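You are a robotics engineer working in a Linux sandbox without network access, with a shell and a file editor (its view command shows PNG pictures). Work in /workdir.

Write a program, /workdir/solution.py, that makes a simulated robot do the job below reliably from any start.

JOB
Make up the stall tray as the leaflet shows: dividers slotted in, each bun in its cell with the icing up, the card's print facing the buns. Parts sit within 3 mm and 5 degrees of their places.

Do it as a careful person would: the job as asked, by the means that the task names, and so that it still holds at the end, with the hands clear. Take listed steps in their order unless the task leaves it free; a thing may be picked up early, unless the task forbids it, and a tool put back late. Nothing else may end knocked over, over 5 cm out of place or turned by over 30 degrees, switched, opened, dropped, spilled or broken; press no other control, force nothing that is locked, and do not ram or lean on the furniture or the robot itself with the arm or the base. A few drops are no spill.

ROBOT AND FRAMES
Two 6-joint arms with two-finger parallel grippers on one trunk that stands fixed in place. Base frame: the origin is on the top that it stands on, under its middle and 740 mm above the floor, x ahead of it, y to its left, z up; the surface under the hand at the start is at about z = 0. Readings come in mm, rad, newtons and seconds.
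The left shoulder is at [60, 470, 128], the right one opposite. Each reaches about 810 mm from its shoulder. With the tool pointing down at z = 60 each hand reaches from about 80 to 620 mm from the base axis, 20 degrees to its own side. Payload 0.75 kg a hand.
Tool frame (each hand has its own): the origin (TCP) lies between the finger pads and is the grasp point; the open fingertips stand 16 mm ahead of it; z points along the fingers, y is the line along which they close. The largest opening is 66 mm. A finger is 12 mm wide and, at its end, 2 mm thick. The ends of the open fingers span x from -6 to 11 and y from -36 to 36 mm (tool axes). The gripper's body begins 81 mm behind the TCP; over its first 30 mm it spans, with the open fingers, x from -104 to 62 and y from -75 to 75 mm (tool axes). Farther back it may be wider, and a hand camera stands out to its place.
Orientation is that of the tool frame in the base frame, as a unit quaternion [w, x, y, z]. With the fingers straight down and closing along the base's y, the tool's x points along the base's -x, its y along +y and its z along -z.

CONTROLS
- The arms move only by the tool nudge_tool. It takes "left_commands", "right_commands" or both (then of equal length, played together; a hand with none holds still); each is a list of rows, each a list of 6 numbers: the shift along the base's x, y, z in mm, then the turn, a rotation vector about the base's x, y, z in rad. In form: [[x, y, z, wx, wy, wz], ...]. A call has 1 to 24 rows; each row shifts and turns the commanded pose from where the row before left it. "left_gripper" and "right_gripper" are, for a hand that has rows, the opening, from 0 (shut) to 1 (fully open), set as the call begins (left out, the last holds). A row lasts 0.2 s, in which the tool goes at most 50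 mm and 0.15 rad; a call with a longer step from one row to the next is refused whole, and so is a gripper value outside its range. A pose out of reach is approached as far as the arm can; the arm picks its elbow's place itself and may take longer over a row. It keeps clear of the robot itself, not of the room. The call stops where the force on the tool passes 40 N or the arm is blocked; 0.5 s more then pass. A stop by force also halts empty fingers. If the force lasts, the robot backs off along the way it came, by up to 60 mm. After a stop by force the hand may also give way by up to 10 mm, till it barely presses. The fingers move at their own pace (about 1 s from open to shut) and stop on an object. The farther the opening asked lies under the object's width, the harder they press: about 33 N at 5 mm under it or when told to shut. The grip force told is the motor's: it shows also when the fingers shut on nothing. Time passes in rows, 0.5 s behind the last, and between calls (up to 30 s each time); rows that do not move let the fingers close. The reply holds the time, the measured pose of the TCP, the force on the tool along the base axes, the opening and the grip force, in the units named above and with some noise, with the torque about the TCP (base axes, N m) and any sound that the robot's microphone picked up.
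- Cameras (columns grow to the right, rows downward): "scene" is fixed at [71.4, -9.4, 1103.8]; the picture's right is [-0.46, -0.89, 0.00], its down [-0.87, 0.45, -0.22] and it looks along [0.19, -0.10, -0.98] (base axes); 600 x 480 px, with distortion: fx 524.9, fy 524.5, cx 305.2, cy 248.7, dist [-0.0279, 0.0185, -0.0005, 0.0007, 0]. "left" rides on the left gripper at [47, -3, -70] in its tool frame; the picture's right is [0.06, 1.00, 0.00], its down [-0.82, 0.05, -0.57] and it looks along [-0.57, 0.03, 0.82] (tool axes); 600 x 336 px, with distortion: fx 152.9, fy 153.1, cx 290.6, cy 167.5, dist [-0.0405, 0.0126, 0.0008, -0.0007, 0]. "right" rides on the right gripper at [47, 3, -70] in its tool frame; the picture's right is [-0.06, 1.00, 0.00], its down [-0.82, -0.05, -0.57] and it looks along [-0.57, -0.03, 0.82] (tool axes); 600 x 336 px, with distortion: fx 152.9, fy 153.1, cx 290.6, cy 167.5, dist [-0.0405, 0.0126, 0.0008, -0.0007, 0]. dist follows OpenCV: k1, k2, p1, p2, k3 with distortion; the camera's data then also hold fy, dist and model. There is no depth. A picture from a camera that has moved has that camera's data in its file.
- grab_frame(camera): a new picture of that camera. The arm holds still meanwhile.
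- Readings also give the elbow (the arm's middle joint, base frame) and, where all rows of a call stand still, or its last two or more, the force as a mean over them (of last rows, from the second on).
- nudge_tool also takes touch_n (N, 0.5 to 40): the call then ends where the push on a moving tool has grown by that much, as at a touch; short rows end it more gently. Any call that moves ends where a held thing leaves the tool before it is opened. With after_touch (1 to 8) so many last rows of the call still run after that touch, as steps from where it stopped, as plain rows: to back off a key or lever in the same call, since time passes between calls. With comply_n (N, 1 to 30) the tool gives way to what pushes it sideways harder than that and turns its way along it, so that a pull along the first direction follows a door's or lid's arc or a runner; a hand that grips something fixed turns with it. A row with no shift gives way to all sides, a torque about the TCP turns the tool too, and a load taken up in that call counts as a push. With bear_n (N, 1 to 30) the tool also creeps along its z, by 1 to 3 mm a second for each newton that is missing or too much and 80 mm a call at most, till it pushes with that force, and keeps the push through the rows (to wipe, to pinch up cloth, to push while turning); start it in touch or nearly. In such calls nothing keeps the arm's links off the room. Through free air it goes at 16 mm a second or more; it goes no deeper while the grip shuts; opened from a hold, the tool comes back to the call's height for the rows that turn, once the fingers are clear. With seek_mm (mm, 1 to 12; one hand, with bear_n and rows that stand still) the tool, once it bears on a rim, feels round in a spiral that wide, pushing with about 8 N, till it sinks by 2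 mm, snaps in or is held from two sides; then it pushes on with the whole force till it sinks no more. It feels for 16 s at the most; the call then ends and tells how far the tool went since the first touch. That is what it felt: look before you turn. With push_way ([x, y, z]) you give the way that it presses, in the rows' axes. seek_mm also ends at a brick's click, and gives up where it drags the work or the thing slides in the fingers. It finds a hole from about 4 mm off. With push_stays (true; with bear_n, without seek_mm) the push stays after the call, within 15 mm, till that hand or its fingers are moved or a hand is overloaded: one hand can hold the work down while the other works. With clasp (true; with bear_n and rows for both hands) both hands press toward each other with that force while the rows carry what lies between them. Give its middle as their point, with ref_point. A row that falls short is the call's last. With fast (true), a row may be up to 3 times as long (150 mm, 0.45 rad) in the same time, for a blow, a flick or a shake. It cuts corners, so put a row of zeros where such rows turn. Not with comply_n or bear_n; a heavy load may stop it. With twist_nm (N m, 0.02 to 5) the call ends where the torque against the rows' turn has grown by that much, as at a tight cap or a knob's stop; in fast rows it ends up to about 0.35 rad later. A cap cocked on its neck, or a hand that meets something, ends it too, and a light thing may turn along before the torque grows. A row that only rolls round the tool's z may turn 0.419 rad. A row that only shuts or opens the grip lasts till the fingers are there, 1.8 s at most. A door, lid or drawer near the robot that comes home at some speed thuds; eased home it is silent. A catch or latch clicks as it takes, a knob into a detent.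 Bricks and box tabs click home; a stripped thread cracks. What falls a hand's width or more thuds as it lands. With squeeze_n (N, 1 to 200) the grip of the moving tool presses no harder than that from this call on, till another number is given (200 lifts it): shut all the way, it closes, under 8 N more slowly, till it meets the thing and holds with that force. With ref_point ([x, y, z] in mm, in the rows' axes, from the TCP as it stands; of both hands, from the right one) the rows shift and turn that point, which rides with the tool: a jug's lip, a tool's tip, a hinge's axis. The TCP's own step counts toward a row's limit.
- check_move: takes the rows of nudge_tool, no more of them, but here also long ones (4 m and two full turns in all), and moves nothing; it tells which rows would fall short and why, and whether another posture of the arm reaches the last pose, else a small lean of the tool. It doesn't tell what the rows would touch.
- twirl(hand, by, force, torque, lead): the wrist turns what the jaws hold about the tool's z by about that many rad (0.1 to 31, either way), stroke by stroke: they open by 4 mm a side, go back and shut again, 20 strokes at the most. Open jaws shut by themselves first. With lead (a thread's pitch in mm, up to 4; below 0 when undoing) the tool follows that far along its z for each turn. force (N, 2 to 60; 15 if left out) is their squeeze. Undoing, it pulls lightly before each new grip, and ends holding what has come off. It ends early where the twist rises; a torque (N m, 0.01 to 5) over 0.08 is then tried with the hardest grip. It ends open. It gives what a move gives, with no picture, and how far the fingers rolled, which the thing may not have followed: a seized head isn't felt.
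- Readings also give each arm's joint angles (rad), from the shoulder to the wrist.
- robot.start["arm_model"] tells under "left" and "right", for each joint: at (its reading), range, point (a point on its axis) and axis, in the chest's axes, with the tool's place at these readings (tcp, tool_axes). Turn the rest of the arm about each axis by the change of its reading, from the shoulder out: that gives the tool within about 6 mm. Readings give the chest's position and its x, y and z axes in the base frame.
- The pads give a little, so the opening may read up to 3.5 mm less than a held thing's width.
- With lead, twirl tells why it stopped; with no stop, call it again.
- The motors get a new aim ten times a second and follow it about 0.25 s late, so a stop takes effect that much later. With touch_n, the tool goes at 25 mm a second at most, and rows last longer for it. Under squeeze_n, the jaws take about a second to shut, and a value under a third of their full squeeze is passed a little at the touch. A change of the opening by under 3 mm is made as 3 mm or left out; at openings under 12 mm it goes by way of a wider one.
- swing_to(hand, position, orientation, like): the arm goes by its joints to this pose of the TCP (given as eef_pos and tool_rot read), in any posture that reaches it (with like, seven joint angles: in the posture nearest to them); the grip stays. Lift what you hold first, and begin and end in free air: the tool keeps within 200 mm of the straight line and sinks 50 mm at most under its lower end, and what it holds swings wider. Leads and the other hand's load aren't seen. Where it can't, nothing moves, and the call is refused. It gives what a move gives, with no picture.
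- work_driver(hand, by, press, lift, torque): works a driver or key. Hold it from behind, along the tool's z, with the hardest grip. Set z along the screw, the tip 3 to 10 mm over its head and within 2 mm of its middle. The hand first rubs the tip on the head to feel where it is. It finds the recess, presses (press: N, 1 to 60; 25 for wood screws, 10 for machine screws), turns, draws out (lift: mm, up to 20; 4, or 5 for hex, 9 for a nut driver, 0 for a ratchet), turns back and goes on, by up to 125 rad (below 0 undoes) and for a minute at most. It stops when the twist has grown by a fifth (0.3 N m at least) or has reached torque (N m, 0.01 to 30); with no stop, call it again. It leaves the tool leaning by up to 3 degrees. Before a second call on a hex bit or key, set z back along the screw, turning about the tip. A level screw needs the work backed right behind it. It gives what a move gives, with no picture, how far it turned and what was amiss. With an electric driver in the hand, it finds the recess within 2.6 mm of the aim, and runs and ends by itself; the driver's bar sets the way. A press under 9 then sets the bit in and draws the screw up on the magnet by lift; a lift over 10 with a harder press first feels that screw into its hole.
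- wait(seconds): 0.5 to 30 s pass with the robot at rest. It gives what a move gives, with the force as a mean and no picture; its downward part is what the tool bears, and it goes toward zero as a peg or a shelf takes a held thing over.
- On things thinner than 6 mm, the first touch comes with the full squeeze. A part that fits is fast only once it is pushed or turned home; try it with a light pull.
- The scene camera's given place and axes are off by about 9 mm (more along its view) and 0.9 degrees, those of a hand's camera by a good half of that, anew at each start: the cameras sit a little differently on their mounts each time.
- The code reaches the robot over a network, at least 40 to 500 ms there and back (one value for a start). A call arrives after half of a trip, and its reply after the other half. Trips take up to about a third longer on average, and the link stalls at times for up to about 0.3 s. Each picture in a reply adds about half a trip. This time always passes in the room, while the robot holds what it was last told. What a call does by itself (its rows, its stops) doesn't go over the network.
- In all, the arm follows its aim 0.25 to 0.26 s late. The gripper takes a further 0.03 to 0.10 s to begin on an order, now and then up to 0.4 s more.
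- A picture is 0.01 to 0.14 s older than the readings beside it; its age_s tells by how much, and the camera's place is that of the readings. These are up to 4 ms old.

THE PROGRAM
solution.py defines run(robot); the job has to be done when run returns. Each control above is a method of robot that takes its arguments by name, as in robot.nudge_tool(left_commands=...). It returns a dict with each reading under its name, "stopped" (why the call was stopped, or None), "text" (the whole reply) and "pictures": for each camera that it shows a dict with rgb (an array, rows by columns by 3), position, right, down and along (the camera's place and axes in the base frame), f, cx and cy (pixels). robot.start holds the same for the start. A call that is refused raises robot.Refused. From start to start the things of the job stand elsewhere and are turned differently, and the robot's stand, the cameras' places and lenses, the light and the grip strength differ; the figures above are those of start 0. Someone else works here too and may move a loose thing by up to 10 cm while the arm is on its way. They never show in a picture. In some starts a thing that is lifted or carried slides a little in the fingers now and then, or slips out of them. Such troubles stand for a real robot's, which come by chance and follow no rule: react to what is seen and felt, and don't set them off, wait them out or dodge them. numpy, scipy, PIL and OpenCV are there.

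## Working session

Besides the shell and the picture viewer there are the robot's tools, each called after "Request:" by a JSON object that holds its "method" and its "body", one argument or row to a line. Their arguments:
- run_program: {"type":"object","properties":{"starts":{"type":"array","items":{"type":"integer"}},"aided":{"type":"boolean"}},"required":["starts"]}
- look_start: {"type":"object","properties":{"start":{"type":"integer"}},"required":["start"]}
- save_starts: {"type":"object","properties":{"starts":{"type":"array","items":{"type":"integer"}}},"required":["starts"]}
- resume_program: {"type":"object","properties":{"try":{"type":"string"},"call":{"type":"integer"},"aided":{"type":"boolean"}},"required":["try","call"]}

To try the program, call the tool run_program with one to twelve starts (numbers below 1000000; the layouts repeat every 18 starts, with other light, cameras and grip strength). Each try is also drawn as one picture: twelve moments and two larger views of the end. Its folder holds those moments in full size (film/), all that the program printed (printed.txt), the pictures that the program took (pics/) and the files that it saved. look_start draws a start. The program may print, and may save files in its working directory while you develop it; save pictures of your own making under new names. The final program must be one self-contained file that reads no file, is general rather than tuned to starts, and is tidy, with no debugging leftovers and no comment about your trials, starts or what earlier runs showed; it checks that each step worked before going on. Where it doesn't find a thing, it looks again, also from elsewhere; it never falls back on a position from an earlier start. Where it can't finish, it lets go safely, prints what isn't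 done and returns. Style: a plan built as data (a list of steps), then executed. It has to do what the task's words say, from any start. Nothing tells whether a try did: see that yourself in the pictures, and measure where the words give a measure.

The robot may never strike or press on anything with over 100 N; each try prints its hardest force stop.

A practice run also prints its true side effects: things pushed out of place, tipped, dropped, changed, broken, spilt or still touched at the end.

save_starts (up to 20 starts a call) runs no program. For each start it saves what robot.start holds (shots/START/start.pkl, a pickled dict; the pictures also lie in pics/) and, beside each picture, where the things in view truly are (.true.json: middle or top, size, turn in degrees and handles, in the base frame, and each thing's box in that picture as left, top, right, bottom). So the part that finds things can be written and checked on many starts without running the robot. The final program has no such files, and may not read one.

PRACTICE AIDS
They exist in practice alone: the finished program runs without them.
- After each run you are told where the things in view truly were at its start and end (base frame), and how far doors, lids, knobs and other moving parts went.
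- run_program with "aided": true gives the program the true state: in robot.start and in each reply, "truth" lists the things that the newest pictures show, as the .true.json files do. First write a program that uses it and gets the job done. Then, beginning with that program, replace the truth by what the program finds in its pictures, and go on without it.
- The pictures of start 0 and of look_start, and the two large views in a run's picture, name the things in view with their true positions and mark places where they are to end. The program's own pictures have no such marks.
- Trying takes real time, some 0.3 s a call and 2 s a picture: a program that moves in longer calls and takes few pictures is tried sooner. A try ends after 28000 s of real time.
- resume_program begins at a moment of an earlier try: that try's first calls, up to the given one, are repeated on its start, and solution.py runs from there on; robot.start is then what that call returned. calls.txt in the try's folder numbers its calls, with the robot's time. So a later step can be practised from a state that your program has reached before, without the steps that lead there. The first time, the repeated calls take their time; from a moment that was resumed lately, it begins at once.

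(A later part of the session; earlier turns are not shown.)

```bash
cd /workdir && cat src/d_arm.py src/f_motion.py
```

```text
# ---------------------------------------------------------------- the arms
# Joints: waist, shoulder, elbow, forearm roll, wrist, tool roll.

UPPER_ARM, FOREARM, HAND = (59.4, 0.0, 300.0), 300.0, 200.0
LOWEST = np.array([-2.9, -1.7, 0.55, -1.5, 0.2, -2.97])
HIGHEST = np.array([2.9, 1.15, 2.95, 1.5, 2.12, 2.97])
FULL_OPENING = 66.0
TIP, PAD = np.array([[3.0, 0.0, 16.0], [3.0, 0.0, 9.0]])
MOUNTS = {"left": twist([47.2051, -2.9418, -70.0181, -0.49, -0.461, 1.4597]),
          "right": twist([47.208, 2.6684, -70.0647, -0.4685, -0.4974, 1.5745])}
HOUSING = np.vstack([box_points(box, 22) for box in ((-40, 62, -75, 75, -125, -81), (-106, -40, -28, 28, -160, -81),
                                                     (-38, 38, -42, 42, -230, -125))])


def finger_points(opening):
    """Points on both fingers, in the tool frame."""
    z = np.array([16, 11, 5, -3, -12, -22, -32, -44, -58, -70, -80])
    back, front = np.interp(z, (-58, 16), (-30, -3)), np.interp(z, (-50, -28, 16), (27, 17, 9))
    inner, outer = np.interp(z, (-55, 16), (7, 0)), np.interp(z, (-50, -28, 10, 16), (29, 21, 3.5, 2))
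    P = np.vstack([np.c_[x, y + opening / 2, z] for x in np.linspace(back, front, 4) for y in (inner, outer)])
    return np.vstack([P, P * [1, -1, 1]])


def tool_pose(p, heading, lean=0.0):
    """The tool at p, pointing down and by lean toward the heading, its camera looking that way."""
    return pose(p, rot(EZ * heading) @ rot(EY * (np.pi - lean)))


class Arm:
    """One arm, in terms of its readings. Its soft joints are led by their sag and friction."""

    def __init__(self, robot, side):
        self.robot, self.side, self.mount = robot, side, MOUNTS[side]
        self.shoulder = np.add(robot.start["arm_model"][side]["point"][1], robot.start["chest position"])
        self.trim, self.aim = np.zeros((2, 6)), None
        self.read(robot.start)

    def links(self, q):
        """Poses of the elbow, the wrist and the tool."""
        elbow = pose(self.shoulder, rot(EZ * q[0]) @ rot(EY * q[1])) @ pose(UPPER_ARM, rot(EY * q[2]) @ rot(EZ * q[3]))
        wrist = elbow @ pose(EZ * FOREARM, rot(EY * q[4]) @ rot(EZ * q[5]))
        return elbow, wrist, wrist @ pose(EZ * HAND)

    def forward(self, q):
        return self.links(q)[2]

    def inverse(self, T):
        x, y, z = T[:3, 3] - HAND * T[:3, 2] - self.shoulder
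        upper, crook = np.linalg.norm(UPPER_ARM), np.arctan2(UPPER_ARM[0], UPPER_ARM[2])
        bend = np.arccos(np.clip((x * x + y * y + z * z - upper ** 2 - FOREARM ** 2) / (2 * upper * FOREARM), -1, 1))
        tip = np.arctan2(np.hypot(x, y), z) - np.arctan2(FOREARM * np.sin(bend), upper + FOREARM * np.cos(bend))
        waist = np.arctan2(y, x)
        M = (rot(EZ * waist) @ rot(EY * (tip + bend))).T @ T[:3, :3]
        return np.array([waist, tip - crook, bend + crook, np.arctan2(M[1, 2], M[0, 2]),
                         np.arccos(np.clip(M[2, 2], -1, 1)), np.arctan2(M[2, 1], -M[2, 0])])

    def read(self, reply):
        self.q = self.inverse(pose(reply[self.side + "_eef_pos"], quat_to_rot(reply[self.side + "_tool_rot"])))
        self.opening, self.angles = reply[self.side + "_opening"], list(reply[self.side + "_joint angles"])

    def lead(self, q, way):
        """The joint aim that has the arm at q while its joints run the given ways (-1 to 1)."""
        sag = np.array([0, -16 * np.sin(q[1] + 0.2) - 10 * np.sin(q[1] + q[2]), -8, 0, 0, 0])
        friction = np.array([2, 11 + 0.38 * abs(sag[1]), 9, 4, 5, 2.5])
        return q + (sag + way * friction) / 1000 + self.trim[0] + way * self.trim[1]

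    def take_charge(self):
        """Sets the aim to where the arm stands, for when it is not known where the aim lies."""
        self.aim = self.forward(self.lead(self.q, 0))
        w = rotvec(self.aim[:3, :3])
        half = np.linalg.norm(w) / 2
        self.read(self.robot.swing_to(hand=self.side, position=self.aim[:3, 3].tolist(), like=self.angles,
                                      orientation=[np.cos(half), *(unit(w) * np.sin(half))]))

    def send(self, aims, **options):
        """Runs the commanded pose through the aims."""
        rows = []
        for aim in aims:
            step = gap(aim, self.aim)
            parts = int(max(np.linalg.norm(step[:3]) / 48, np.linalg.norm(step[3:]) / 0.145)) + 1
            rows, self.aim = rows + [(step / parts).tolist()] * parts, aim
        for chunk in np.array_split(rows, (len(rows) + 23) // 24):
            reply = self.robot.nudge_tool(**{self.side + "_commands": chunk.tolist()}, **options)
            self.read(reply)
            reason = reply["stopped"] or next((key for key in reply if "out of reach" in key), None)
            if reason:
                self.take_charge()
                raise Trouble(f"the {self.side} arm was stopped: {reason}")

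    def follow(self, path, rest=True, **options):
        """Leads the joints along a path, a row for each point; at rest the lead is taken off so that they stay."""
        aims, way = [], np.zeros(6)
        for q, step in zip(path, np.diff(np.vstack([self.q, path]), axis=0)):
            way = np.clip(way + step / 0.0006, -1, 1)
            aims.append(self.forward(self.lead(q, way)))
        self.send(aims + ([aims[-1]] * 2 + [self.forward(self.lead(path[-1], 0))] if rest else []), **options)
        return way

    def reach(self, path, **options):
        """Follows a path through free air and learns from where the joints end."""
        way = self.follow(path, **options)
        short = np.clip(path[-1] - self.q, -0.008, 0.008) * (np.abs(way) == 1)
        self.trim = np.clip(self.trim + 0.3 * np.array([short, short * way]), -0.008, 0.008)

    def set_opening(self, opening, **options):
        self.send([self.aim], **{self.side + "_gripper": float(np.clip(opening / FULL_OPENING, 0, 1))}, **options)


class Belief:
    """A Kalman filter over the errors of both arms and the scene camera and the places of tray and stand.

    An arm has six joint offsets, two joints' give under its weight, and the shift and turn of its hand."""

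    SLOTS = {"left": np.r_[0:14], "right": np.r_[14:28], "scene": np.r_[28:34], "tray": np.r_[34:37],
             "stand": np.r_[37:40]}
    SCATTER = {"hand": spread(0.5, 0.5, 0.5, *[0.15 * DEG] * 3), "scene": spread(6, 6, 25, 0.03, 0.03, 0.6 * DEG)}

    def __init__(self, arms):
        arm = [*np.array([1.2, 1.5, 1.5, 2.5, 2, 2, 0.4, 0.4]) * DEG, 1, 1, 1, *[0.4 * DEG] * 3]
        self.arms, self.x = arms, np.zeros(40)
        self.P = spread(*arm, *arm, 6, 6, 9, *[0.6 * DEG] * 3, *[1.0] * 6)

    @staticmethod
    def _offsets(e, q):
        return e[:6] + [0, e[6] * np.sin(q[1] + 0.2), e[7] * np.sin(q[1] + q[2]), 0, 0, 0]

    def tool(self, arm, q=None, x=None):
        """Where the tool truly is at the readings q."""
        q, e = arm.q if q is None else q, (self.x if x is None else x)[self.SLOTS[arm.side]]
        return arm.forward(q + self._offsets(e, q)) @ twist(e[8:])

    def joints(self, arm, T):
        """The readings at which the tool truly is at T."""
        e = self.x[self.SLOTS[arm.side]]
        q = arm.inverse(T @ inv(twist(e[8:])))
        return q - self._offsets(e, q - e[:6])

    def eye(self, view, x=None):
        if view.camera == "scene":
            return view.told @ twist((self.x if x is None else x)[self.SLOTS["scene"]])
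        arm = self.arms[view.camera]
        return self.tool(arm, arm.inverse(view.told @ inv(MOUNTS[arm.side])), x) @ arm.mount

    def place(self, name, x=None):
        px, py, yaw = (self.x if x is None else x)[self.SLOTS[name]]
        return flat(px, py, 0, yaw)

    def put(self, name, T):
        i = self.SLOTS[name]
        self.x[i], self.P[i], self.P[:, i] = (T[0, 3], T[1, 3], yaw_of(T)), 0, 0
        self.loosen(name, 25, 4 * DEG)

    def loosen(self, name, shift, turn):
        i = self.SLOTS[name]
        self.P[np.ix_(i, i)] += spread(shift, shift, turn)

    def _linear(self, view, name, x, around):
        """How the thing's pose in the camera differs from around, and how that changes with the state."""
        def miss(x):
            return untwist(inv(self.eye(view, x) @ around) @ self.place(name, x))
        base, J = miss(x), np.zeros((6, len(x)))
        for i in np.r_[self.SLOTS[view.camera], self.SLOTS[name]]:
            J[:, i] = (miss(x + 1e-5 * np.eye(len(x))[i]) - base) / 1e-5
        return base, J

    def scatter(self, view):
        return self.SCATTER["scene" if view.camera == "scene" else "hand"]

    def expect(self, view, name):
        """The pose in which the camera should see the thing, and its covariance."""
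        guess = inv(self.eye(view)) @ self.place(name)
        J = self._linear(view, name, self.x, guess)[1]
        return guess, J @ self.P @ J.T + self.scatter(view)

    def learn(self, view, name, fit):
        """Takes in a fit. Gives the thing's pose as this picture has it, which holds best close to this posture."""
        noise = np.linalg.inv(fit.info + 1e-6 * np.eye(6)) + self.scatter(view)
        guess, doubt = self.expect(view, name)
        miss = untwist(inv(guess) @ fit.T)
        if miss @ np.linalg.solve(doubt + noise, miss) > 25:
            self.loosen(name, 25, 4 * DEG)
        x = self.x
        for _ in range(4):
            miss, J = self._linear(view, name, x, fit.T)
            gain = np.linalg.solve(J @ self.P @ J.T + noise, J @ self.P).T
            x = self.x + gain @ (J @ (x - self.x) - miss)
        keep = np.eye(len(x)) - gain @ J
        self.x, self.P = x, keep @ self.P @ keep.T + gain @ noise @ gain.T
        guess = inv(self.eye(view)) @ self.place(name)
        pull = fit.info @ untwist(inv(guess) @ fit.T)
        return self.place(name) @ twist(np.linalg.solve(fit.info + np.linalg.inv(self.scatter(view)), pull))


def paced(arm, corners, speed):
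    """Joint rows along straight joint moves between the corners, eased in and out; speed in mm a row."""
    fine = np.vstack([corners[:1], *(np.linspace(a, b, 7)[1:] for a, b in zip(corners[:-1], corners[1:]))])
    poses = [arm.forward(q) for q in fine]
    steps = np.array([gap(b, a) for a, b in zip(poses[:-1], poses[1:])])
    rows = np.r_[0, np.cumsum(np.maximum(np.linalg.norm(steps[:, :3], axis=1),
                                         300 * np.linalg.norm(steps[:, 3:], axis=1)) / speed + 1e-6)]
    pace = np.r_[0.4, 0.8, np.ones(max(int(np.ceil(rows[-1] - 2.3)), 0)), 0.7, 0.3, 0.1]
    when = np.cumsum(pace) / pace.sum() * rows[-1]
    return np.array([np.interp(when, rows, joint) for joint in fine.T]).T


# ---------------------------------------------------------------- getting about

BRISK, STEADY, GENTLE = 40.0, 14.0, 5.0
MARGIN, HEADROOM = 20.0, 60.0
# Spots that a hand looks at in search of things: x, and y toward the hand's own side.
LOOKOUTS = ((340, 170), (260, 0), (400, 330), (380, -50), (300, 520), (120, 240), (560, 330), (480, 520))


def within(q, spare=0.0):
    return bool(np.all((q > LOWEST + spare) & (q < HIGHEST - spare)))


class Mover(Bench):
    """Moves the hands about the bench, in true poses."""

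    def other(self, arm):
        return next(other for other in self.arms.values() if other is not arm)

    def strain(self, arm, T, opening, but=(), above=45.0):
        """How awkward it is to bring the tool down to T: infinite where it is out of reach or there is no room."""
        postures = [self.belief.joints(arm, raised(T, height)) for height in (0, above)]
        if not all(within(q, 0.04) for q in postures):
            return np.inf
        room, q = self.room(arm, postures, opening, (), but).min(), postures[1]
        if room < 0:
            return np.inf
        return max(6 - room, 0) / 4 + 4 * max(0.9 - q[2], 0) + 4 * max(q[2] - 2.6, 0) + abs(q[3]) + 0.05 * abs(q[5])

    def route(self, arm, goal, opening, margin):
        """The corners of a way with a margin all along, out of a web of postures above and nearer the shoulder."""
        start, load, other = arm.q, self.load(arm), self.other(arm)

        def room(postures):
            return np.minimum(self.room(arm, postures, opening, load, wary=True),
                              self.apart(arm, postures, opening, other, other.q, other.opening, load))

        def distance(a, b):
            return np.linalg.norm((a - b) * [400, 400, 400, 150, 200, 150], axis=-1)

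        def clear(postures):
            need = np.min([slack + 0.2 * distance(postures, q) for q, slack in zip((start, goal), ends)], 0)
            return room(postures) > np.minimum(need, margin) - 2

        def passable(a, b):
            return clear(np.linspace(a, b, int(distance(a, b) / 25) + 3)[1:-1]).all()

        ends, nodes = room([start, goal]), []
        if passable(start, goal):
            return np.array([start, goal])
        for swing, roll in np.ndindex(3, 3):
            T = arm.forward(start + (goal - start) * np.r_[[swing] * 5, roll] / 2)
            outward = unit((T[:3, 3] - arm.shoulder) * [1, 1, 0])
            nodes += [arm.inverse(moved(T, lift * EZ - pull * outward))
                      for lift in (0, 25, 55, 100, 180) for pull in (0, 70, 160)]
        nodes = np.array([q for q in nodes if within(q)] + [start])
        nodes = np.vstack([start, goal, nodes[clear(nodes)]])
        cost, passed = distance(nodes[:, None], nodes[None]) + 30, set()
        cost[0, 1] = cost[1, 0] = 0
        for _ in range(250):
            before = csgraph.dijkstra(cost, indices=1, return_predecessors=True)[1]
            if before[0] < 0:
                break
            way = [0]
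            while way[-1] != 1:
                way.append(before[way[-1]])
            for a, b in zip(way[:-1], way[1:]):
                if (a, b) not in passed and not passable(nodes[a], nodes[b]):
                    cost[a, b] = cost[b, a] = 0
                    break
                passed.add((a, b))
            else:
                return nodes[way]
        if margin < 4:
            raise Trouble(f"the {arm.side} arm finds no free way")
        return self.route(arm, goal, opening, margin / 2)

    def travel(self, arm, T, opening=None):
        """Takes the tool to T round all that is known to stand about; an empty hand goes to the opening meanwhile."""
        goal = self.belief.joints(arm, T)
        if not within(goal):
            raise Trouble(f"the {arm.side} arm does not reach there")
        options = {} if opening is None else {arm.side + "_gripper": opening / FULL_OPENING}
        arm.reach(paced(arm, self.route(arm, goal, max(arm.opening, opening or 0), MARGIN), BRISK), **options)

    def line(self, arm, T, speed):
        """Joint rows that take the tool straight to T."""
        here = self.frame(arm.side)
        step = gap(T, here)
        shares = np.linspace(0, 1, int(np.linalg.norm(step[:3]) / 20) + 2)[1:]
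        corners = np.array([arm.q, *(self.belief.joints(arm, moved(here, share * step)) for share in shares)])
        if not within(corners[-1], -0.06):
            raise Trouble(f"the {arm.side} arm does not reach there")
        return paced(arm, corners, speed)

    def glide(self, arm, T, speed=STEADY):
        arm.reach(self.line(arm, T, speed))

    def settle(self, arm, T, point, slack):
        """Glides to T again and again till a point of the tool is within the slack, sideways and in height."""
        for _ in range(6):
            off = apply(self.frame(arm.side), point) - apply(T, point)
            if np.hypot(*off[:2]) < slack[0] and abs(off[2]) < slack[1]:
                break
            self.glide(arm, T, GENTLE)

    def rise(self, arm, height, speed=STEADY):
        self.glide(arm, raised(self.frame(arm.side), height), speed)

    def aloft(self, arm, T):
        """The tool pose T, raised till hand and load pass over the buns, or as far as the arm reaches."""
        lowest = apply(T, np.vstack([finger_points(arm.opening), *self.load(arm)]))[:, 2].min()
        poses = (raised(T, height) for height in np.arange(HEADROOM - lowest, 0, -10))
        return next((high for high in poses if within(self.belief.joints(arm, high), 0.03)), T)

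    def carry(self, arm, T):
        """Takes the load straight up and then across, to high above the tool pose T."""
        self.glide(arm, self.aloft(arm, self.frame(arm.side)))
        self.travel(arm, self.aloft(arm, T))

    def aside(self, arm):
        """The pose in which an arm waits at its own side: folded and high, or level and low with a load."""
        spot, load = arm.shoulder * [1, 1, 0] + 190 * EX, self.load(arm)
        for height in range(90, 290, 20) if load else ():
            T = tool_pose(spot + (70, 0, height), 0)
            if self.room(arm, [self.belief.joints(arm, T)], arm.opening, load, wary=True)[0] > MARGIN:
                return T
        return tool_pose(spot + 290 * EZ, 0)

    def park(self, arm):
        if np.linalg.norm(gap(self.frame(arm.side), self.aside(arm))[:3]) > 60:
            self.travel(arm, self.aside(arm))

    def withdraw(self):
        """From wherever the arms are: up, in toward the shoulders and round to the sides."""
        for arm in self.arms.values():
            arm.take_charge()
            here, parked = arm.forward(arm.q), arm.inverse(self.aside(arm))
            up = arm.inverse(raised(here, np.clip(290 - here[2, 3], 0, 70)))
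            corners = [arm.q, up if within(up, -0.15) else arm.q, np.r_[arm.q[0], parked[1:5], arm.q[5]], parked]
            arm.reach(paced(arm, np.array(corners), BRISK))

    def overlook(self, arm, x, y, height=230.0):
        """A picture from an empty hand that stands high and back from a spot on the table and looks at it."""
        way = np.array([x, y, 0]) - arm.shoulder * [1, 1, 0]
        span = np.linalg.norm(way)
        for reach in np.arange(np.clip(span - 110, 190, 480), 180, -40):
            lean = np.clip(np.arctan2(span - reach + 50, height + 70) - 15 * DEG, -10 * DEG, 35 * DEG)
            T = tool_pose(arm.shoulder * [1, 1, 0] + reach * unit(way) + height * EZ, np.arctan2(way[1], way[0]), lean)
            q = self.belief.joints(arm, T)
            if within(q) and self.room(arm, [q], FULL_OPENING)[0] > MARGIN:
                self.travel(arm, T, FULL_OPENING)
                break
        return self.look(arm.side)

    def find_fixtures(self, view):
        """Sights the tray and the stand, searching for each that is not at its place; gives those that were seen."""
        return {name for name in ("tray", "stand")
                if name in self.found and self.sight(view, name) is not None or self.search(view, name)}

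    def get_bearings(self):
        """Finds the tray, the stand and the leaflets, and learns how cameras and arms are off."""
        self.withdraw()
        views = [self.look("scene")]
        self.find_fixtures(views[0])
        self.find_leaflets(views[0])
        for arm in self.arms.values():
            side, fingers_found = np.sign(arm.shoulder[1]), False
            for x, y in LOOKOUTS[:4]:
                view = self.overlook(arm, x, side * y)
                fingers_found = fingers_found or self.find_fingers(view)
                if fingers_found:
                    views.append(view)
                    if ("stand" if side > 0 else "tray") in self.find_fixtures(view):
                        break
            if not fingers_found:
                raise Trouble(f"the {arm.side} camera does not show its fingers")
            self.park(arm)
        if len(self.found) < 2:
            raise Trouble("the tray or the stand was not found")
        self.find_leaflets(views[0])
        for view in views:
            self.find_print(view)
            self.find_buns(view)
            self.chart(view)
```

```bash
cd /workdir && cat src/e_bench.py src/i_job.py
```

```text
# ---------------------------------------------------------------- what stands where

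POLE = Solid([(-50, 50, -50, 50, 0, 90), (-100, 25, -25, 25, 0, 600)], [], [TABLE_COLOUR] * 6)
PLINTH = Solid([(-200, 105, -105, 105, 0, 22), (-70, 70, -70, 70, 0, 170)], [], [TABLE_COLOUR] * 6)
BOARD = Solid([(-4, 170, -214, 214, -12, 302)], [], [TABLE_COLOUR] * 6)
CLUTTER_HEIGHT, SWING = 100.0, 35 * DEG
BUN_DOUBT = spread(8, 8, 3, 0.001, 0.001, 0.001)
PUSHED = spread(9, 9, 2, 0.01, 0.01, 0.03)
BALL = np.array([[x, y, z] for x in (-1, 0, 1) for y in (-1, 0, 1) for z in (-1, 0, 1)], float)


class Part:
    """A loose thing: what it is on (table, stand, tray or a hand; "lost" if that is not known) and its pose there."""

    def __init__(self, name, shape, on, at):
        self.name, self.shape, self.on, self.at, self.gripped_at = name, shape, on, at, None
        self.hull = shape.skin[::37] if isinstance(shape, Dome) else box_points(shape.bounds.T, 12)


class Bench:
    """The robot's picture of the work table, kept up from its cameras."""

    def __init__(self, robot):
        self.robot, self.arms = robot, {side: Arm(robot, side) for side in MOUNTS}
        self.belief, self.found, self.leaflets = Belief(self.arms), set(), []
        self.parts = [Part("long divider", LONG, "stand", flat(0, 60, 6)), Part("card", CARD, "stand", flat(90, -19.5, 6))]
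        self.parts += [Part("short divider", SHORT, "stand", flat(-70, y, 6)) for y in (20, -20, -60)]
        self.parts += [Part(name, shape, "lost", None) for name, shape in BUNS.items() for _ in range(2)]
        self.charted, self.to_clutter = np.zeros(TopView.XY.shape[:2], bool), None

    def frame(self, name):
        if name in self.arms:
            return self.belief.tool(self.arms[name])
        return np.eye(4) if name == "table" else self.belief.place(name)

    def where(self, part):
        return self.frame(part.on) @ part.at

    def on(self, name):
        return [part for part in self.parts if part.on == name]

    def load(self, arm):
        """Sets of points on what the hand holds, and on a plate also as it would hang after a swing in the fingers."""
        sets = [apply(part.at, part.hull) for part in self.on(arm.side)]
        for P in [P for P, part in zip(sets, self.on(arm.side)) if isinstance(part.shape, Solid)]:
            sets.append(PAD + (P - PAD) @ rot(EY * np.sign(P[:, 0].mean() - PAD[0]) * SWING))
        return sets

    def bodies(self, but=()):
        """The kit as placed shapes, but for the given parts and all that is on the given carriers."""
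        fixtures = [(shape, self.frame(name)) for name, shape in (("tray", TRAY), ("stand", STAND))
                    if name in self.found and name not in but]
        carriers = [name for name in ("table", *self.found, *self.arms) if name not in but]
        return fixtures + [(part.shape, self.where(part)) for part in self.parts
                           if part.on in carriers and part not in but]

    def limbs(self, arm):
        """Sets of points whose hulls cover the arm."""
        elbow, wrist, _ = arm.links(arm.q)
        joints, tool = [arm.shoulder * [1, 1, 0], arm.shoulder, elbow[:3, 3], wrist[:3, 3]], self.frame(arm.side)
        return ([np.vstack([a + 55 * unit(BALL), b + 55 * unit(BALL)]) for a, b in zip(joints[:-1], joints[1:])]
                + [apply(tool, HOUSING), apply(tool, finger_points(arm.opening))])

    def look(self, camera):
        view = View(camera, self.robot.grab_frame(camera=camera)["pictures"][camera])
        if camera in self.arms:
            self.arms[camera].q = self.arms[camera].inverse(view.told @ inv(MOUNTS[camera]))
        self.mask(view)
        return view

    def mask(self, view):
        view.free[:] = 1
        back = inv(self.belief.eye(view))
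        for arm in self.arms.values():
            if arm.side == view.camera:
                for hull in Fingers(arm.opening).hulls:
                    view.hide(apply(inv(arm.mount), hull), 2)
            else:
                for limb in self.limbs(arm):
                    view.hide(apply(back, limb), 3)

    def find_fingers(self, view):
        """Learns how the camera sits on its hand from the fingers in its picture; tells whether they were found."""
        arm, told = self.arms[view.camera], inv(MOUNTS[view.camera])
        view.free[:], carry = 1, adjoint(inv(told))
        doubt, fingers = carry @ spread(3, 3, 6, *[0.35 * DEG] * 3) @ carry.T, Fingers(arm.opening)
        fit = max((Fit(view, fingers, told, doubt, (), WIDE, pose(shift) @ told) for shift in
                   itertools.product((-6, -2, 2, 6), (-5, 0, 5), (-12, -6, 0, 6, 12))), key=lambda fit: fit.score)
        if fit.score > 0.56:
            arm.mount = inv(fit.T)
        self.mask(view)
        return fit.score > 0.56

    def fixture(self, name):
        plates, buns = ([(part.shape, part.at) for part in self.on(name) if isinstance(part.shape, kind)]
                        for kind in (Solid, Dome))
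        return Group([(TRAY if name == "tray" else STAND, np.eye(4)), *plates], buns)

    def others(self, view, but):
        back = inv(self.belief.eye(view))
        return [(shape, back @ T) for shape, T in self.bodies(but)]

    def sight(self, view, name):
        """The pose of the tray or stand as the picture has it, or None where it is not seen near its place."""
        shape, others = self.fixture(name), self.others(view, [name])
        guess, doubt = self.belief.expect(view, name)
        fit = best_fit(view, shape, guess, doubt, others, good=1.0 if view.camera == "scene" else 0.72)
        if fit.score < 0.5:
            fit = max(fit, best_fit(view, shape, guess, doubt + PUSHED, others), key=lambda fit: fit.score)
        enough = np.interp(self.belief.eye(view)[2, 3], (130, 200), (0.35, 0.5))
        return self.belief.learn(view, name, fit) if fit.score > enough and fit.count > 120 else None

    def search(self, view, name):
        """Looks for the tray or stand all over the picture; tells whether it was found."""
        eye, fits = self.belief.eye(view), []
        for spot in TopView(view, eye, 18).fixtures():
            rivals = {(other, turn): Fit(view, self.fixture(other), inv(eye) @ spot @ flat(0, 0, 0, turn) @ flat(0, y),
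                                         spread(12, 12, 8, 0.04, 0.04, 0.06))
                      for other, y in (("tray", -8), ("stand", 0)) for turn in (0, np.pi)}
            first, second = sorted(rivals, key=lambda key: -rivals[key].score)[:2]
            if first[0] == name and rivals[first].score > max(0.55, rivals[second].score + 0.04):
                fits.append(rivals[first])
        fits = [fit for fit in fits if fit.count > 120]
        if fits:
            self.belief.put(name, eye @ max(fits, key=lambda fit: fit.score).T)
            self.found.add(name)
        return bool(fits) and self.sight(view, name) is not None

    def find_leaflets(self, view):
        eye = self.belief.eye(view)
        for foot in TopView(view, eye, 0).leaflets():
            guess = inv(eye) @ foot @ LEAFLET_LEAN
            fit = best_fit(view, LEAFLET, guess, spread(10, 25, 5, 0.005, 0.01, 0.03), self.others(view, []))
            if fit.score > 0.7 and fit.count > 120:
                T = eye @ fit.T
                self.leaflets = [old for old in self.leaflets if np.linalg.norm(gap(old, T)[:3]) > 250] + [T]

    def find_print(self, view):
        """Turns the card on the stand round, in thought, if its print proves to be on the other face."""
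        for card in (part for part in self.on("stand") if part.shape is CARD and "stand" in self.found):
            T = inv(self.belief.eye(view)) @ self.where(card)
            P, facing = apply(T, [[x, 0, z] for x in range(-20, 21, 5) for z in range(30, 61, 5)]), inv(T)[:3, 3]
            if view.shows(P).all() and abs(unit(facing)[1]) > 0.25:
                _, green, blue = view.colours(view.project(P)[None])[0].T + 4
                if (np.median(green / blue) > 1.6) != (facing[1] < 0):
                    card.at = card.at @ flat(0, 0, 0, np.pi)

    def find_buns(self, view):
        """Brings the places of the loose buns up to date from all that the picture shows of them."""
        eye = self.belief.eye(view)
        top, boards = TopView(view, eye, 28), [(LEAFLET, inv(eye) @ T) for T in self.leaflets]
        for name, shape in BUNS.items():
            loose = [part for part in self.parts if part.name == name and part.on in ("table", "lost")]
            known = [self.where(part)[:2, 3] for part in self.parts
                     if isinstance(part.shape, Dome) and part not in loose and part.on != "lost"]
            others, pairs = self.others(view, loose) + boards, []
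            for spot in top.buns(shape) if loose else ():
                fit = Fit(view, shape, inv(eye) @ raised(spot, shape.HALF_HEIGHT), BUN_DOUBT, others, NEAR)
                T = pose((eye @ fit.T)[:3, 3])
                if fit.score > 0.52 and fit.count > 25 and all(np.linalg.norm(T[:2, 3] - xy) > 35 for xy in known):
                    pairs += [(140 - fit.score if part.on == "lost" else np.linalg.norm(gap(T, part.at)[:2]), part, T)
                              for part in loose]
            while pairs and min(pair[0] for pair in pairs) < 140:
                _, part, T = min(pairs, key=lambda pair: pair[0])
                part.on, part.at = "table", T
                pairs = [pair for pair in pairs if pair[1] is not part and pair[2] is not T]

    def chart(self, view):
        """Notes where the table is bare or bears the kit; on all the rest something may stand."""
        self.charted |= TopView(view, self.belief.eye(view), 0).bare()
        ground = np.dstack([TopView.XY, np.zeros(self.charted.shape)])
        for shape, T in self.bodies(self.arms):
            self.charted |= box_distance(apply(inv(T), ground), *shape.bounds) < 40
        clutter = ndimage.binary_opening(~self.charted, np.ones((5, 5)))
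        self.to_clutter = ndimage.distance_transform_edt(~clutter) * TopView.STEP

    def leeway(self, P):
        """Distance of points from where unknown things may stand."""
        cells = (P[:, :2] - TopView.XY[0, 0]).T / TopView.STEP
        aside = 0 if self.to_clutter is None else ndimage.map_coordinates(self.to_clutter, cells, order=0)
        return np.hypot(aside, np.maximum(P[:, 2] - CLUTTER_HEIGHT, 0)) - np.maximum(CLUTTER_HEIGHT - P[:, 2], 0) * (aside == 0)

    def clearance(self, P, but=(), floor=True):
        """Distance of points from the table and all that stands on it."""
        fixed = [(POLE, np.eye(4))] + [(PLINTH, flat(*arm.shoulder[:2])) for arm in self.arms.values()]
        room = P[:, 2].copy() if floor else np.full(len(P), np.inf)
        for shape, T in self.bodies(but) + fixed + [(BOARD, T) for T in self.leaflets]:
            Q = apply(inv(T), P)
            rough = box_distance(Q, *shape.bounds)
            near = rough < 15
            rough[near] = shape.distance(Q[near])
            room = np.minimum(room, rough)
        return room

    def flesh(self, arm, q, opening, load):
        """Points on the forearm, the hand and its load, and how far the arm reaches out around each."""
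        hand = np.vstack([HOUSING, finger_points(opening), *load])
        forearm = np.linspace(*[T[:3, 3] for T in arm.links(q)[:2]], 8)
        girth = np.r_[np.full(8, 45), np.full(len(HOUSING), 8), np.zeros(len(hand) - len(HOUSING))]
        return np.vstack([forearm, apply(self.belief.tool(arm, q), hand)]), girth

    def room(self, arm, postures, opening, load=(), but=(), wary=False):
        """How much room the arm and its load (sets of points in the tool frame) have in each of the postures.

        Wary, it also counts on unknown things, and on a bun anywhere on the table."""
        points, girths = zip(*(self.flesh(arm, q, opening, load) for q in postures))
        P = np.vstack(points)
        room = self.clearance(P, [*but, *self.arms])
        if wary:
            room = np.min([room, self.leeway(P), P[:, 2] - 2 * Dome.HALF_HEIGHT + 8], axis=0)
        return (room.reshape(len(postures), -1) - girths[0]).min(1)

    def apart(self, arm, postures, opening, other, other_q, other_opening, load=()):
        """How much room the arm has in each of the postures beside the other arm."""
        P, girth = self.flesh(other, other_q, other_opening, self.load(other) if other_q is other.q else ())
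        tree, room = spatial.cKDTree(P), []
        for q in postures:
            Q, own = self.flesh(arm, q, opening, load)
            distance, nearest = tree.query(Q, distance_upper_bound=130)
            room.append((np.minimum(distance, 130) - own - np.r_[girth, 0][nearest]).min())
        return np.array(room)


# ---------------------------------------------------------------- the job

# The leaflet's steps in their order: what to do, with which part, and that part's place in the tray's frame.
PLAN = [
    ("slot_in", "long divider", flat(0, 0, FLOOR)),
    ("slot_in", "short divider", flat(-PITCH, 0, FLOOR, np.pi / 2)),
    ("slot_in", "short divider", flat(0, 0, FLOOR, np.pi / 2)),
    ("slot_in", "short divider", flat(PITCH, 0, FLOOR, np.pi / 2)),
    ("slot_in", "card", flat(0, 83.5, FLOOR)),
    ("fill", "strawberry bun", cell(0, BACK)),
    ("fill", "vanilla bun", cell(1, BACK)),
    ("fill", "pandan bun", cell(2, BACK)),
    ("fill", "chocolate bun", cell(3, BACK)),
    ("fill", "pandan bun", cell(0, FRONT)),
    ("fill", "chocolate bun", cell(1, FRONT)),
    ("fill", "strawberry bun", cell(2, FRONT)),
    ("fill", "vanilla bun", cell(3, FRONT)),
]
ATTEMPTS = 8


class Worker(BunHandler):
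    """Works through the plan, and takes stock and tries again where a step did not work."""

    def __init__(self, robot):
        super().__init__(robot)
        self.chosen, self.done = {}, set()

    def choose(self, number):
        """The part for a step: the one it has begun with, else the nearest of its kind that is not spoken for."""
        _, name, place = PLAN[number]
        if number not in self.chosen or self.chosen[number].on in ("table", "lost"):
            taken = [part for other, part in self.chosen.items() if other != number]
            goal = self.frame("tray") @ place
            self.chosen[number] = min((part for part in self.parts if part.name == name and part not in taken),
                                      key=lambda part: np.inf if part.on == "lost" else np.linalg.norm(gap(self.where(part), goal)[:2]))
        if self.chosen[number].on == "lost":
            raise Trouble(f"the {name} is not found")
        return self.chosen[number]

    def get_clear(self):
        """Raises the hands out of the work, and notes what they no longer hold."""
        for arm in self.arms.values():
            for part in self.on(arm.side):
                if not holds(arm, part):
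                    part.on = "lost"
            self.glide(arm, self.aloft(arm, self.frame(arm.side)), GENTLE)

    def take_stock(self, wanted):
        """Looks the table over, from more and more places till the tray and a wanted part are seen."""
        def note(view):
            seen.update(self.find_fixtures(view))
            self.find_buns(view)
            self.chart(view)
            return "tray" in seen and any(part.name == wanted and part.on != "lost" and part not in placed
                                          for part in self.parts)

        seen, placed = set(), [self.chosen[number] for number in self.done]
        self.get_clear()
        for arm in self.arms.values():
            self.park(arm)
        if note(self.look("scene")):
            return
        for arm in (arm for arm in list(self.arms.values())[::-1] if not self.on(arm.side)):
            for x, y in LOOKOUTS:
                if note(self.overlook(arm, x, np.sign(arm.shoulder[1]) * y)):
                    return
            self.park(arm)

    def carry_out(self, number):
        action, name, place = PLAN[number]
        for attempt in range(ATTEMPTS):
            try:
                if attempt:
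                    self.take_stock(name)
                getattr(self, action)(self.choose(number), place)
                return self.done.add(number)
            except (Trouble, self.robot.Refused) as trouble:
                print(f"step {number + 1}: {trouble}")
        raise Trouble(f"step {number + 1} did not work")

    def finish(self):
        self.get_clear()
        for arm in self.arms.values():
            self.park(arm)


def run(robot):
    worker = Worker(robot)
    try:
        worker.get_bearings()
        for number in range(len(PLAN)):
            worker.carry_out(number)
    except (Trouble, robot.Refused) as trouble:
        print("stopped:", trouble)
    try:
        worker.finish()
    except (Trouble, robot.Refused) as trouble:
        print("stopped:", trouble)
    left = [f"{name} (step {number + 1})" for number, (_, name, _) in enumerate(PLAN) if number not in worker.done]
    print("not done: " + ", ".join(left) if left else "the tray is made up")
```

```bash
cd /workdir && cat src/g_plates.py
```

```text
# ---------------------------------------------------------------- dividers and card

PLATE_OPENING = 24.0
# How deep the fingertips go over the top edge, and where along the plate they may hold it, each with the least lean
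# (degrees) at which the camera then sees enough of an end or a notch to set the plate in.
HOLDS = {LONG: (13, {-40: -30, 40: -30, -95: 90, 95: 90}), SHORT: (13, {-30: 10, -60: -30, 30: 90, 60: 90}),
         CARD: (18, {-14: -30, -29: 90, 14: 90, 29: 90})}
CARRIED, JOLTED, REGRIPPED = np.array([[2.0, 1.2, 0.7 * DEG], [1.5, 2.0, 3 * DEG], [6.0, 2.0, 0.7 * DEG]])
PINCH_DOUBT = spread(0.01, 0.5, 0.01, 0.5 * DEG, 0.01 * DEG, 0.6 * DEG)
STAND_DOUBT = spread(1.5, 1, 0.3, 0.3 * DEG, 0.1 * DEG, 0.6 * DEG)
AIR_DOUBT = spread(8, 8, 8, 2 * DEG, 2 * DEG, 3 * DEG)
SEAT_DOUBT = spread(1, 0.4, 3, 0.5 * DEG, 2 * DEG, 0.3 * DEG)
# A stance is a plate's pose against its seat: its shift toward the end nearer the fingers, how far that end and the
# other are aside, and their heights. The near end goes into its slot first, slides to the slot's end, the far end
# follows, and then both sink. Each stage is a list of stances, with the rows to take to each and how it sways there.
DEPTH = RIM - FLOOR
POISED = np.array([-2.2, 0, 0, DEPTH + 4, DEPTH + 18])
STAGES = (
    [((-2.2, 0, 0, DEPTH - 7, DEPTH + 8), 16, (0, 1, 0, 0, 0))],
    [((1.8, 0, 0, DEPTH - 7, DEPTH + 4), 7, (0, 0, 0, 0, 0)), ((1.8, 0, 0, DEPTH - 9, DEPTH - 6), 16, (0, 0, 1.3, 0, 0))],
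    [((0.3, 0, 0, 6, 6), 10, (1, 0, 0, 0, 0)), ((0, 0, 0, -3, -3), 10, (0.7, 0.4, 0.4, 0, 0))],
)


def holds(arm, part):
    """Whether the opening is that of fingers shut on the part."""
    width = np.ptp(part.shape.bounds[:, 1])
    return 0.3 * width < arm.opening < 1.1 * width + 2


def tool_for(shape, G, stance):
    """The pose of the tool, in a seat's frame, that gives a plate held in the grip G a stance."""
    along, near_y, far_y, near_z, far_z = stance
    way, length = np.sign(G[0, 3]), 2 * shape.bounds[1, 0]
    return twist([way * along, (near_y + far_y) / 2, (near_z + far_z) / 2,
                  0, way * (far_z - near_z) / length, way * (near_y - far_y) / length]) @ G


def plate_grips(shape):
    """Poses of the tool in a plate's frame, each with what it costs to take the plate so and to set it in so."""
    depth, offsets = HOLDS[shape]
    for offset, way, lean in itertools.product(offsets, (1, -1), (0, 10, -10, 20, -20, 30, -30, 40)):
        G = tool_pose((way * offset, 0, shape.bounds[1, 2] - depth), np.arccos(way), lean * DEG) @ pose(-TIP)
        off_middle, awkward = abs(offset) / shape.bounds[1, 0], (lean / (15 if shape is CARD else 20)) ** 2
        yield G, off_middle + abs(lean) / 30, off_middle + awkward if lean >= offsets[offset] else np.inf


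def alike(first, second):
    """Whether two grips face the same way along a plate, so that the fingers can slide from one to the other."""
    return first[1, 1] * second[1, 1] > 0


class PlateHandler(Mover):
    """Takes dividers and the card from the stand and slots them into the tray."""

    def plan_plate(self, part, seats):
        """The hand and grip to take the plate, those to set it in, the seat, and a hand-over if one is needed."""
        here, grips, takes, sets = self.where(part), list(plate_grips(part.shape)), [], []
        for arm, (G, taking, setting) in itertools.product(self.arms.values(), grips):
            if part.on not in self.arms:
                takes.append((taking + self.strain(arm, here @ G, PLATE_OPENING, [part]), arm, G))
            elif part.on == arm.side and alike(G, part.at):
                takes.append((taking, arm, G))
            for seat in seats if setting < np.inf else ():
                goal = self.frame("tray") @ seat
                if within(self.belief.joints(arm, goal @ tool_for(part.shape, G, POISED))):
                    sets.append((setting + self.strain(arm, goal @ G, 14, [part]), arm, G, seat))
        plans, tried = [], set()
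        for (taking, giver, first), (setting, setter, last, seat) in itertools.product(takes, sets):
            detour = 6 if giver is not setter else 0 if first is last else 3 if alike(first, last) else np.inf
            if taking + detour + setting < np.inf:
                plans.append((taking + detour + setting, giver, first, setter, last, seat))
        for _, giver, first, setter, last, seat in sorted(plans, key=lambda plan: plan[0]):
            if giver is setter:
                return giver, first, setter, last, seat, None
            for second, _, _ in sorted(grips, key=lambda grip: grip[1]):
                pair = (giver.side, id(first), id(second))
                if alike(second, last) and pair not in tried:
                    tried.add(pair)
                    meeting = self.meeting(part, giver, first, setter, second)
                    if meeting is not None:
                        return giver, first, setter, last, seat, (second, meeting)
        raise Trouble(f"no grip takes the {part.name} to its place")

    def meeting(self, part, giver, first, taker, second):
        """A pose of the plate, low over the table, at which both hands have room and reach their grips with ease."""
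        hand, options = np.vstack([HOUSING, *(finger_points(k * PLATE_OPENING) for k in (0, 1, 1.5))]), []
        if spatial.cKDTree(apply(first, hand)).query(apply(second, hand), distance_upper_bound=24)[0].min() < 24:
            return None
        for x, y, z in itertools.product((180, 250, 320), (-70, 0, 70), (60, 110)):
            for yaw in np.arange(0, 360, 30) * DEG:
                T = flat(x, y, z, yaw)
                a, b = self.belief.joints(giver, T @ first), self.belief.joints(taker, T @ second)
                if within(a, 0.15) and within(b, 0.15):
                    options.append((abs(a[3]) + abs(b[3]) - min(a[2], b[2], 1.2) + z / 100, T, a, b))
        for _, T, a, b in sorted(options, key=lambda option: option[0])[:25]:
            if (self.room(giver, [a], PLATE_OPENING, [apply(inv(first), part.hull)], [part])[0] > MARGIN
                    and self.room(taker, [b], PLATE_OPENING, (), [part])[0] > MARGIN
                    and self.apart(giver, [a], 5, taker, b, PLATE_OPENING)[0] > 8):
                return T
        return None

    def spot_plate(self, view, part, near, doubt):
        """The pose of a plate that is close to the pose near, or None where the picture does not show it there."""
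        eye = self.belief.eye(view)
        fit = Fit(view, part.shape, inv(eye) @ near, doubt, self.others(view, [part]), NEAR)
        if fit.score < 0.45 or doubt is AIR_DOUBT:
            fit = best_fit(view, part.shape, inv(eye) @ near, doubt, self.others(view, [part]))
        return eye @ fit.T if fit.score > 0.45 and fit.count > 25 else None

    def track(self, view, part, doubt):
        """Brings the pose of a plate in the fingers up to date."""
        arm = self.arms[part.on]
        T = Fit(view, part.shape, inv(arm.mount) @ part.gripped_at, PINCH_DOUBT, None, NEAR[1:]).T
        slide = Strip(view, part.shape, T).slide(apply(inv(part.gripped_at), PAD) * [1, 0, 1], doubt)
        if abs(rotvec(slide[:3, :3])[1]) > 8 * DEG:
            raise Trouble(f"the {part.name} has swung in the fingers")
        T = Fit(view, part.shape, inv(arm.mount) @ part.gripped_at @ slide, PINCH_DOUBT, None, NEAR[1:]).T
        part.at = arm.mount @ T
        if np.linalg.norm(untwist(slide) / [2.5, 1, 3, 1, 1.5 * DEG, 1]) > 1:
            part.gripped_at = part.gripped_at @ slide

    def pinch(self, arm, part, T):
        """Shuts the fingers on the plate, which is at T."""
        arm.set_opening(0, squeeze_n=200)
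        if not holds(arm, part):
            arm.set_opening(PLATE_OPENING)
            raise Trouble(f"the fingers did not shut on the {part.name}")
        at = inv(self.frame(arm.side)) @ T
        square = rot(np.cross(at[:3, 1], EY * np.sign(at[1, 1])))
        at = pose(TIP, square) @ pose(-TIP) @ at
        part.on = arm.side
        part.at = part.gripped_at = moved(at, -EY * at[1, 3])

    def look_aslant(self, arm, T, across):
        """A picture from beside the tool pose T, on that side of a plate where the hand has more room."""
        def cost(T):
            q, other = self.belief.joints(arm, T), self.other(arm)
            crowded = self.apart(arm, [q], arm.opening, other, other.q, other.opening)[0] < MARGIN
            return min(self.strain(arm, T, PLATE_OPENING, above=0), 9) + 9 * crowded

        options = [(cost(moved(T, way * 45 * across)) + 4 * (way == 0), way) for way in (1, -1, 0)]
        self.travel(arm, moved(T, min(options)[1] * 45 * across), PLATE_OPENING)
        return self.look(arm.side)

    def find_plate(self, view, part, doubt):
        """Brings the pose of a plate that is to be grasped up to date, and gives it."""
        carrier = self.sight(view, part.on) if part.on in self.found else self.frame(part.on)
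        T = None if carrier is None else self.spot_plate(view, part, carrier @ part.at, doubt)
        if T is None:
            raise Trouble(f"the {part.name} is not where it was")
        part.at = inv(carrier) @ T
        return T

    def grasp_plate(self, arm, part, G):
        """Brings the open fingers down over the plate by sight and shuts them."""
        depth, T = HOLDS[part.shape][0], self.where(part)
        if part.on in self.arms:
            T = self.find_plate(self.look_aslant(arm, raised(T @ G, depth + 45), T[:3, 1]), part, AIR_DOUBT)
        self.travel(arm, raised(T @ G, depth + 45), PLATE_OPENING)
        for height in (depth + 10, 0):
            T = self.find_plate(self.look(arm.side), part, STAND_DOUBT)
            self.glide(arm, raised(T @ G, height), STEADY if height else GENTLE)
        self.pinch(arm, part, T)

    def standing_place(self, arm, part, grips):
        """A pose for the plate upright on the bare table, near the hand, where that reaches the grips."""
        places = [flat(x, y, 0, yaw * DEG) for x in range(110, 540, 35) for y in range(-455, 456, 35)
                  for yaw in range(0, 360, 20)]
        reach, here = part.shape.bounds[1, 0] + 10, self.frame(arm.side)
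        P = np.vstack([apply(T, np.linspace((-reach, 0, 15), (reach, 0, 15), 11)) for T in places])
        rooms = np.minimum(self.clearance(P, list(self.arms), floor=False), self.leeway(P)).reshape(len(places), -1)
        options = [(np.linalg.norm(gap(T @ grips[0], here) * [1, 1, 0, 0, 0, 40]) / 200 - min(room, 50) / 15, T)
                   for T, room in zip(places, rooms.min(1)) if room > 15]
        reached = (option for option in sorted(options, key=lambda option: option[0])
                   if all(within(self.belief.joints(arm, raised(option[1] @ G, z)), 0.1) for G in grips for z in (0, 140)))
        cost, T = min(((cost + sum(self.strain(arm, T @ G, PLATE_OPENING, [part]) for G in grips), T)
                       for cost, T in itertools.islice(reached, 60)), key=lambda option: option[0], default=(np.inf, None))
        if cost == np.inf:
            raise Trouble(f"there is no room on the table for the {part.name}")
        return T

    def stand_up(self, arm, part, T):
        """Stands the plate on the table at T, within loose fingers.

        It comes down on an arc about its far corner and is then pressed, which levels it however it has swung."""
        tool, corner = T @ inv(part.at), apply(T, -np.sign(inv(part.at)[0, 3]) * part.shape.bounds[1] * EX)
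        spoke = apply(tool, PAD) - corner
        hinge, low = unit(np.cross(spoke, EZ)), np.arcsin(unit(spoke)[2])
        arc = [moved(tool, rot(hinge * turn) @ spoke - spoke) for turn in np.linspace(min(np.pi / 2 - low, 0.85), 0, 8)]
        self.carry(arm, arc[0])
        self.glide(arm, arc[0])
        corners = [arm.q, *(self.belief.joints(arm, T) for T in (*arc[1:], raised(tool, -12)))]
        arm.follow(paced(arm, np.array(corners), 1.5 * GENTLE))
        arm.follow([arm.q])
        here = self.where(part)
        arm.set_opening(np.ptp(part.shape.bounds[:, 1]) + 5)
        part.on, part.at = "table", flat(*here[:2, 3], 0, yaw_of(here))

    def lift_plate(self, arm, part, doubt):
        self.rise(arm, 42, GENTLE)
        self.track(self.look(arm.side), part, doubt)

    def regrip(self, arm, part, G):
        """Changes to the grip G on the table."""
        self.park(self.other(arm))
        self.stand_up(arm, part, self.standing_place(arm, part, [inv(part.at), G]))
        self.glide(arm, part.at @ G, GENTLE)
        self.pinch(arm, part, part.at)
        self.lift_plate(arm, part, REGRIPPED)

    def take_plate(self, arm, part, G):
        doubt = CARRIED if part.on == "stand" else JOLTED
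        self.park(self.other(arm))
        self.grasp_plate(arm, part, G)
        self.lift_plate(arm, part, doubt)

    def hand_over(self, part, taker, G, meeting):
        giver = self.arms[part.on]
        self.park(taker)
        self.carry(giver, meeting @ inv(part.at))
        self.glide(giver, meeting @ inv(part.at))
        self.track(self.look(giver.side), part, CARRIED)
        self.grasp_plate(taker, part, G)
        giver.set_opening(PLATE_OPENING)
        self.glide(giver, self.frame(giver.side) @ pose(-40 * EZ))

    def stance(self, part, goal):
        way = int(np.sign(inv(part.at)[0, 3]))
        ends = np.outer([way, -way], part.shape.bounds[1] * EX)
        near, far = apply(inv(goal) @ self.where(part), ends) - ends
        return np.array([way * (near[0] + far[0]) / 2, near[1], far[1], near[2], far[2]])

    def see_tray(self, view):
        tray = self.sight(view, "tray")
        if tray is None:
            raise Trouble("the tray is not where it was")
        return tray

    def sway(self, arm, part, goal, stage, size):
        """Leads the plate through a stage, swaying by that size so that it finds its slots."""
        stances = [self.stance(part, goal)]
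        for stance, rows, sway in stage:
            t = np.arange(1, rows + 1)
            swing = size * np.sin(0.9 * t) * np.minimum((rows - t) / 3, 1)
            stances += list(stances[-1] + np.outer(np.minimum(1.3 * t / rows, 1), stance - stances[-1])
                            + np.outer(swing, sway))
        poses = [goal @ tool_for(part.shape, inv(part.at), stance) for stance in stances[1:]]
        arm.follow(np.array([self.belief.joints(arm, T) for T in poses]))
        self.belief.loosen("tray", 2, 0.5 * DEG)

    def lower(self, arm, part, seat):
        """Works the plate into its slots, choosing each stage by what the hand's camera shows."""
        tries = np.zeros(len(STAGES))
        for _ in range(13):
            view = self.look(arm.side)
            self.track(view, part, JOLTED if tries.any() else CARRIED)
            goal = self.see_tray(view) @ seat
            along, aside, _, near, far = self.stance(part, goal)
            if tries[2] and max(near, far) < 5.5:
                return
            stage = 0 if near > DEPTH - 3.5 or abs(aside) > 2.5 or along < -5 else 1 if far > DEPTH - 3 else 2
            if tries[stage] == 3:
                break
            if stage == 0:
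                poised = goal @ tool_for(part.shape, inv(part.at), POISED)
                if near > DEPTH + 9:
                    self.glide(arm, *((raised(poised, 20), STEADY) if near > DEPTH + 40 else (poised, GENTLE)))
                    continue
                end = apply(part.at, np.sign(inv(part.at)[0, 3]) * part.shape.bounds[1] * EX)
                self.settle(arm, poised, end, (0.9, 3))
            tries[stage] += 1
            self.sway(arm, part, goal, STAGES[stage], 0.2 + 0.7 * tries[stage])
        raise Trouble(f"the {part.name} does not go into its slots")

    def check_plate(self, arm, part, seat):
        """Looks from beside the plate whether it sits in its seat."""
        view = self.look_aslant(arm, raised(self.frame(arm.side), 25), (self.frame("tray") @ seat)[:3, 1])
        part.on = "lost"
        tray = self.see_tray(view)
        T = self.spot_plate(view, part, tray @ seat, SEAT_DOUBT)
        if T is None:
            raise Trouble(f"the {part.name} is not seen in the tray")
        part.on, part.at = "tray", inv(tray) @ T
        ends = np.outer(part.shape.bounds[:, 0], EX)
        if np.any(np.abs(apply(inv(seat) @ part.at, ends) - ends) > (3, 2.5, 5)):
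            raise Trouble(f"the {part.name} does not sit in its slots")
        part.at = seat

    def slot_in(self, part, place):
        """The whole step for a divider or the card."""
        seats = [place] if part.shape is CARD else [place, place @ flat(0, 0, 0, np.pi)]
        giver, first, arm, last, seat, passing = self.plan_plate(part, seats)
        (self.regrip if part.on in self.arms else self.take_plate)(giver, part, first)
        if passing:
            self.hand_over(part, arm, *passing)
        if passing or last is not first:
            self.regrip(arm, part, last)
        self.carry(arm, self.frame("tray") @ seat @ inv(part.at))
        self.lower(arm, part, seat)
        arm.set_opening(14)
        part.on, part.at = "tray", seat
        self.rise(arm, HOLDS[part.shape][0] + 22)
        self.check_plate(arm, part, seat)
```

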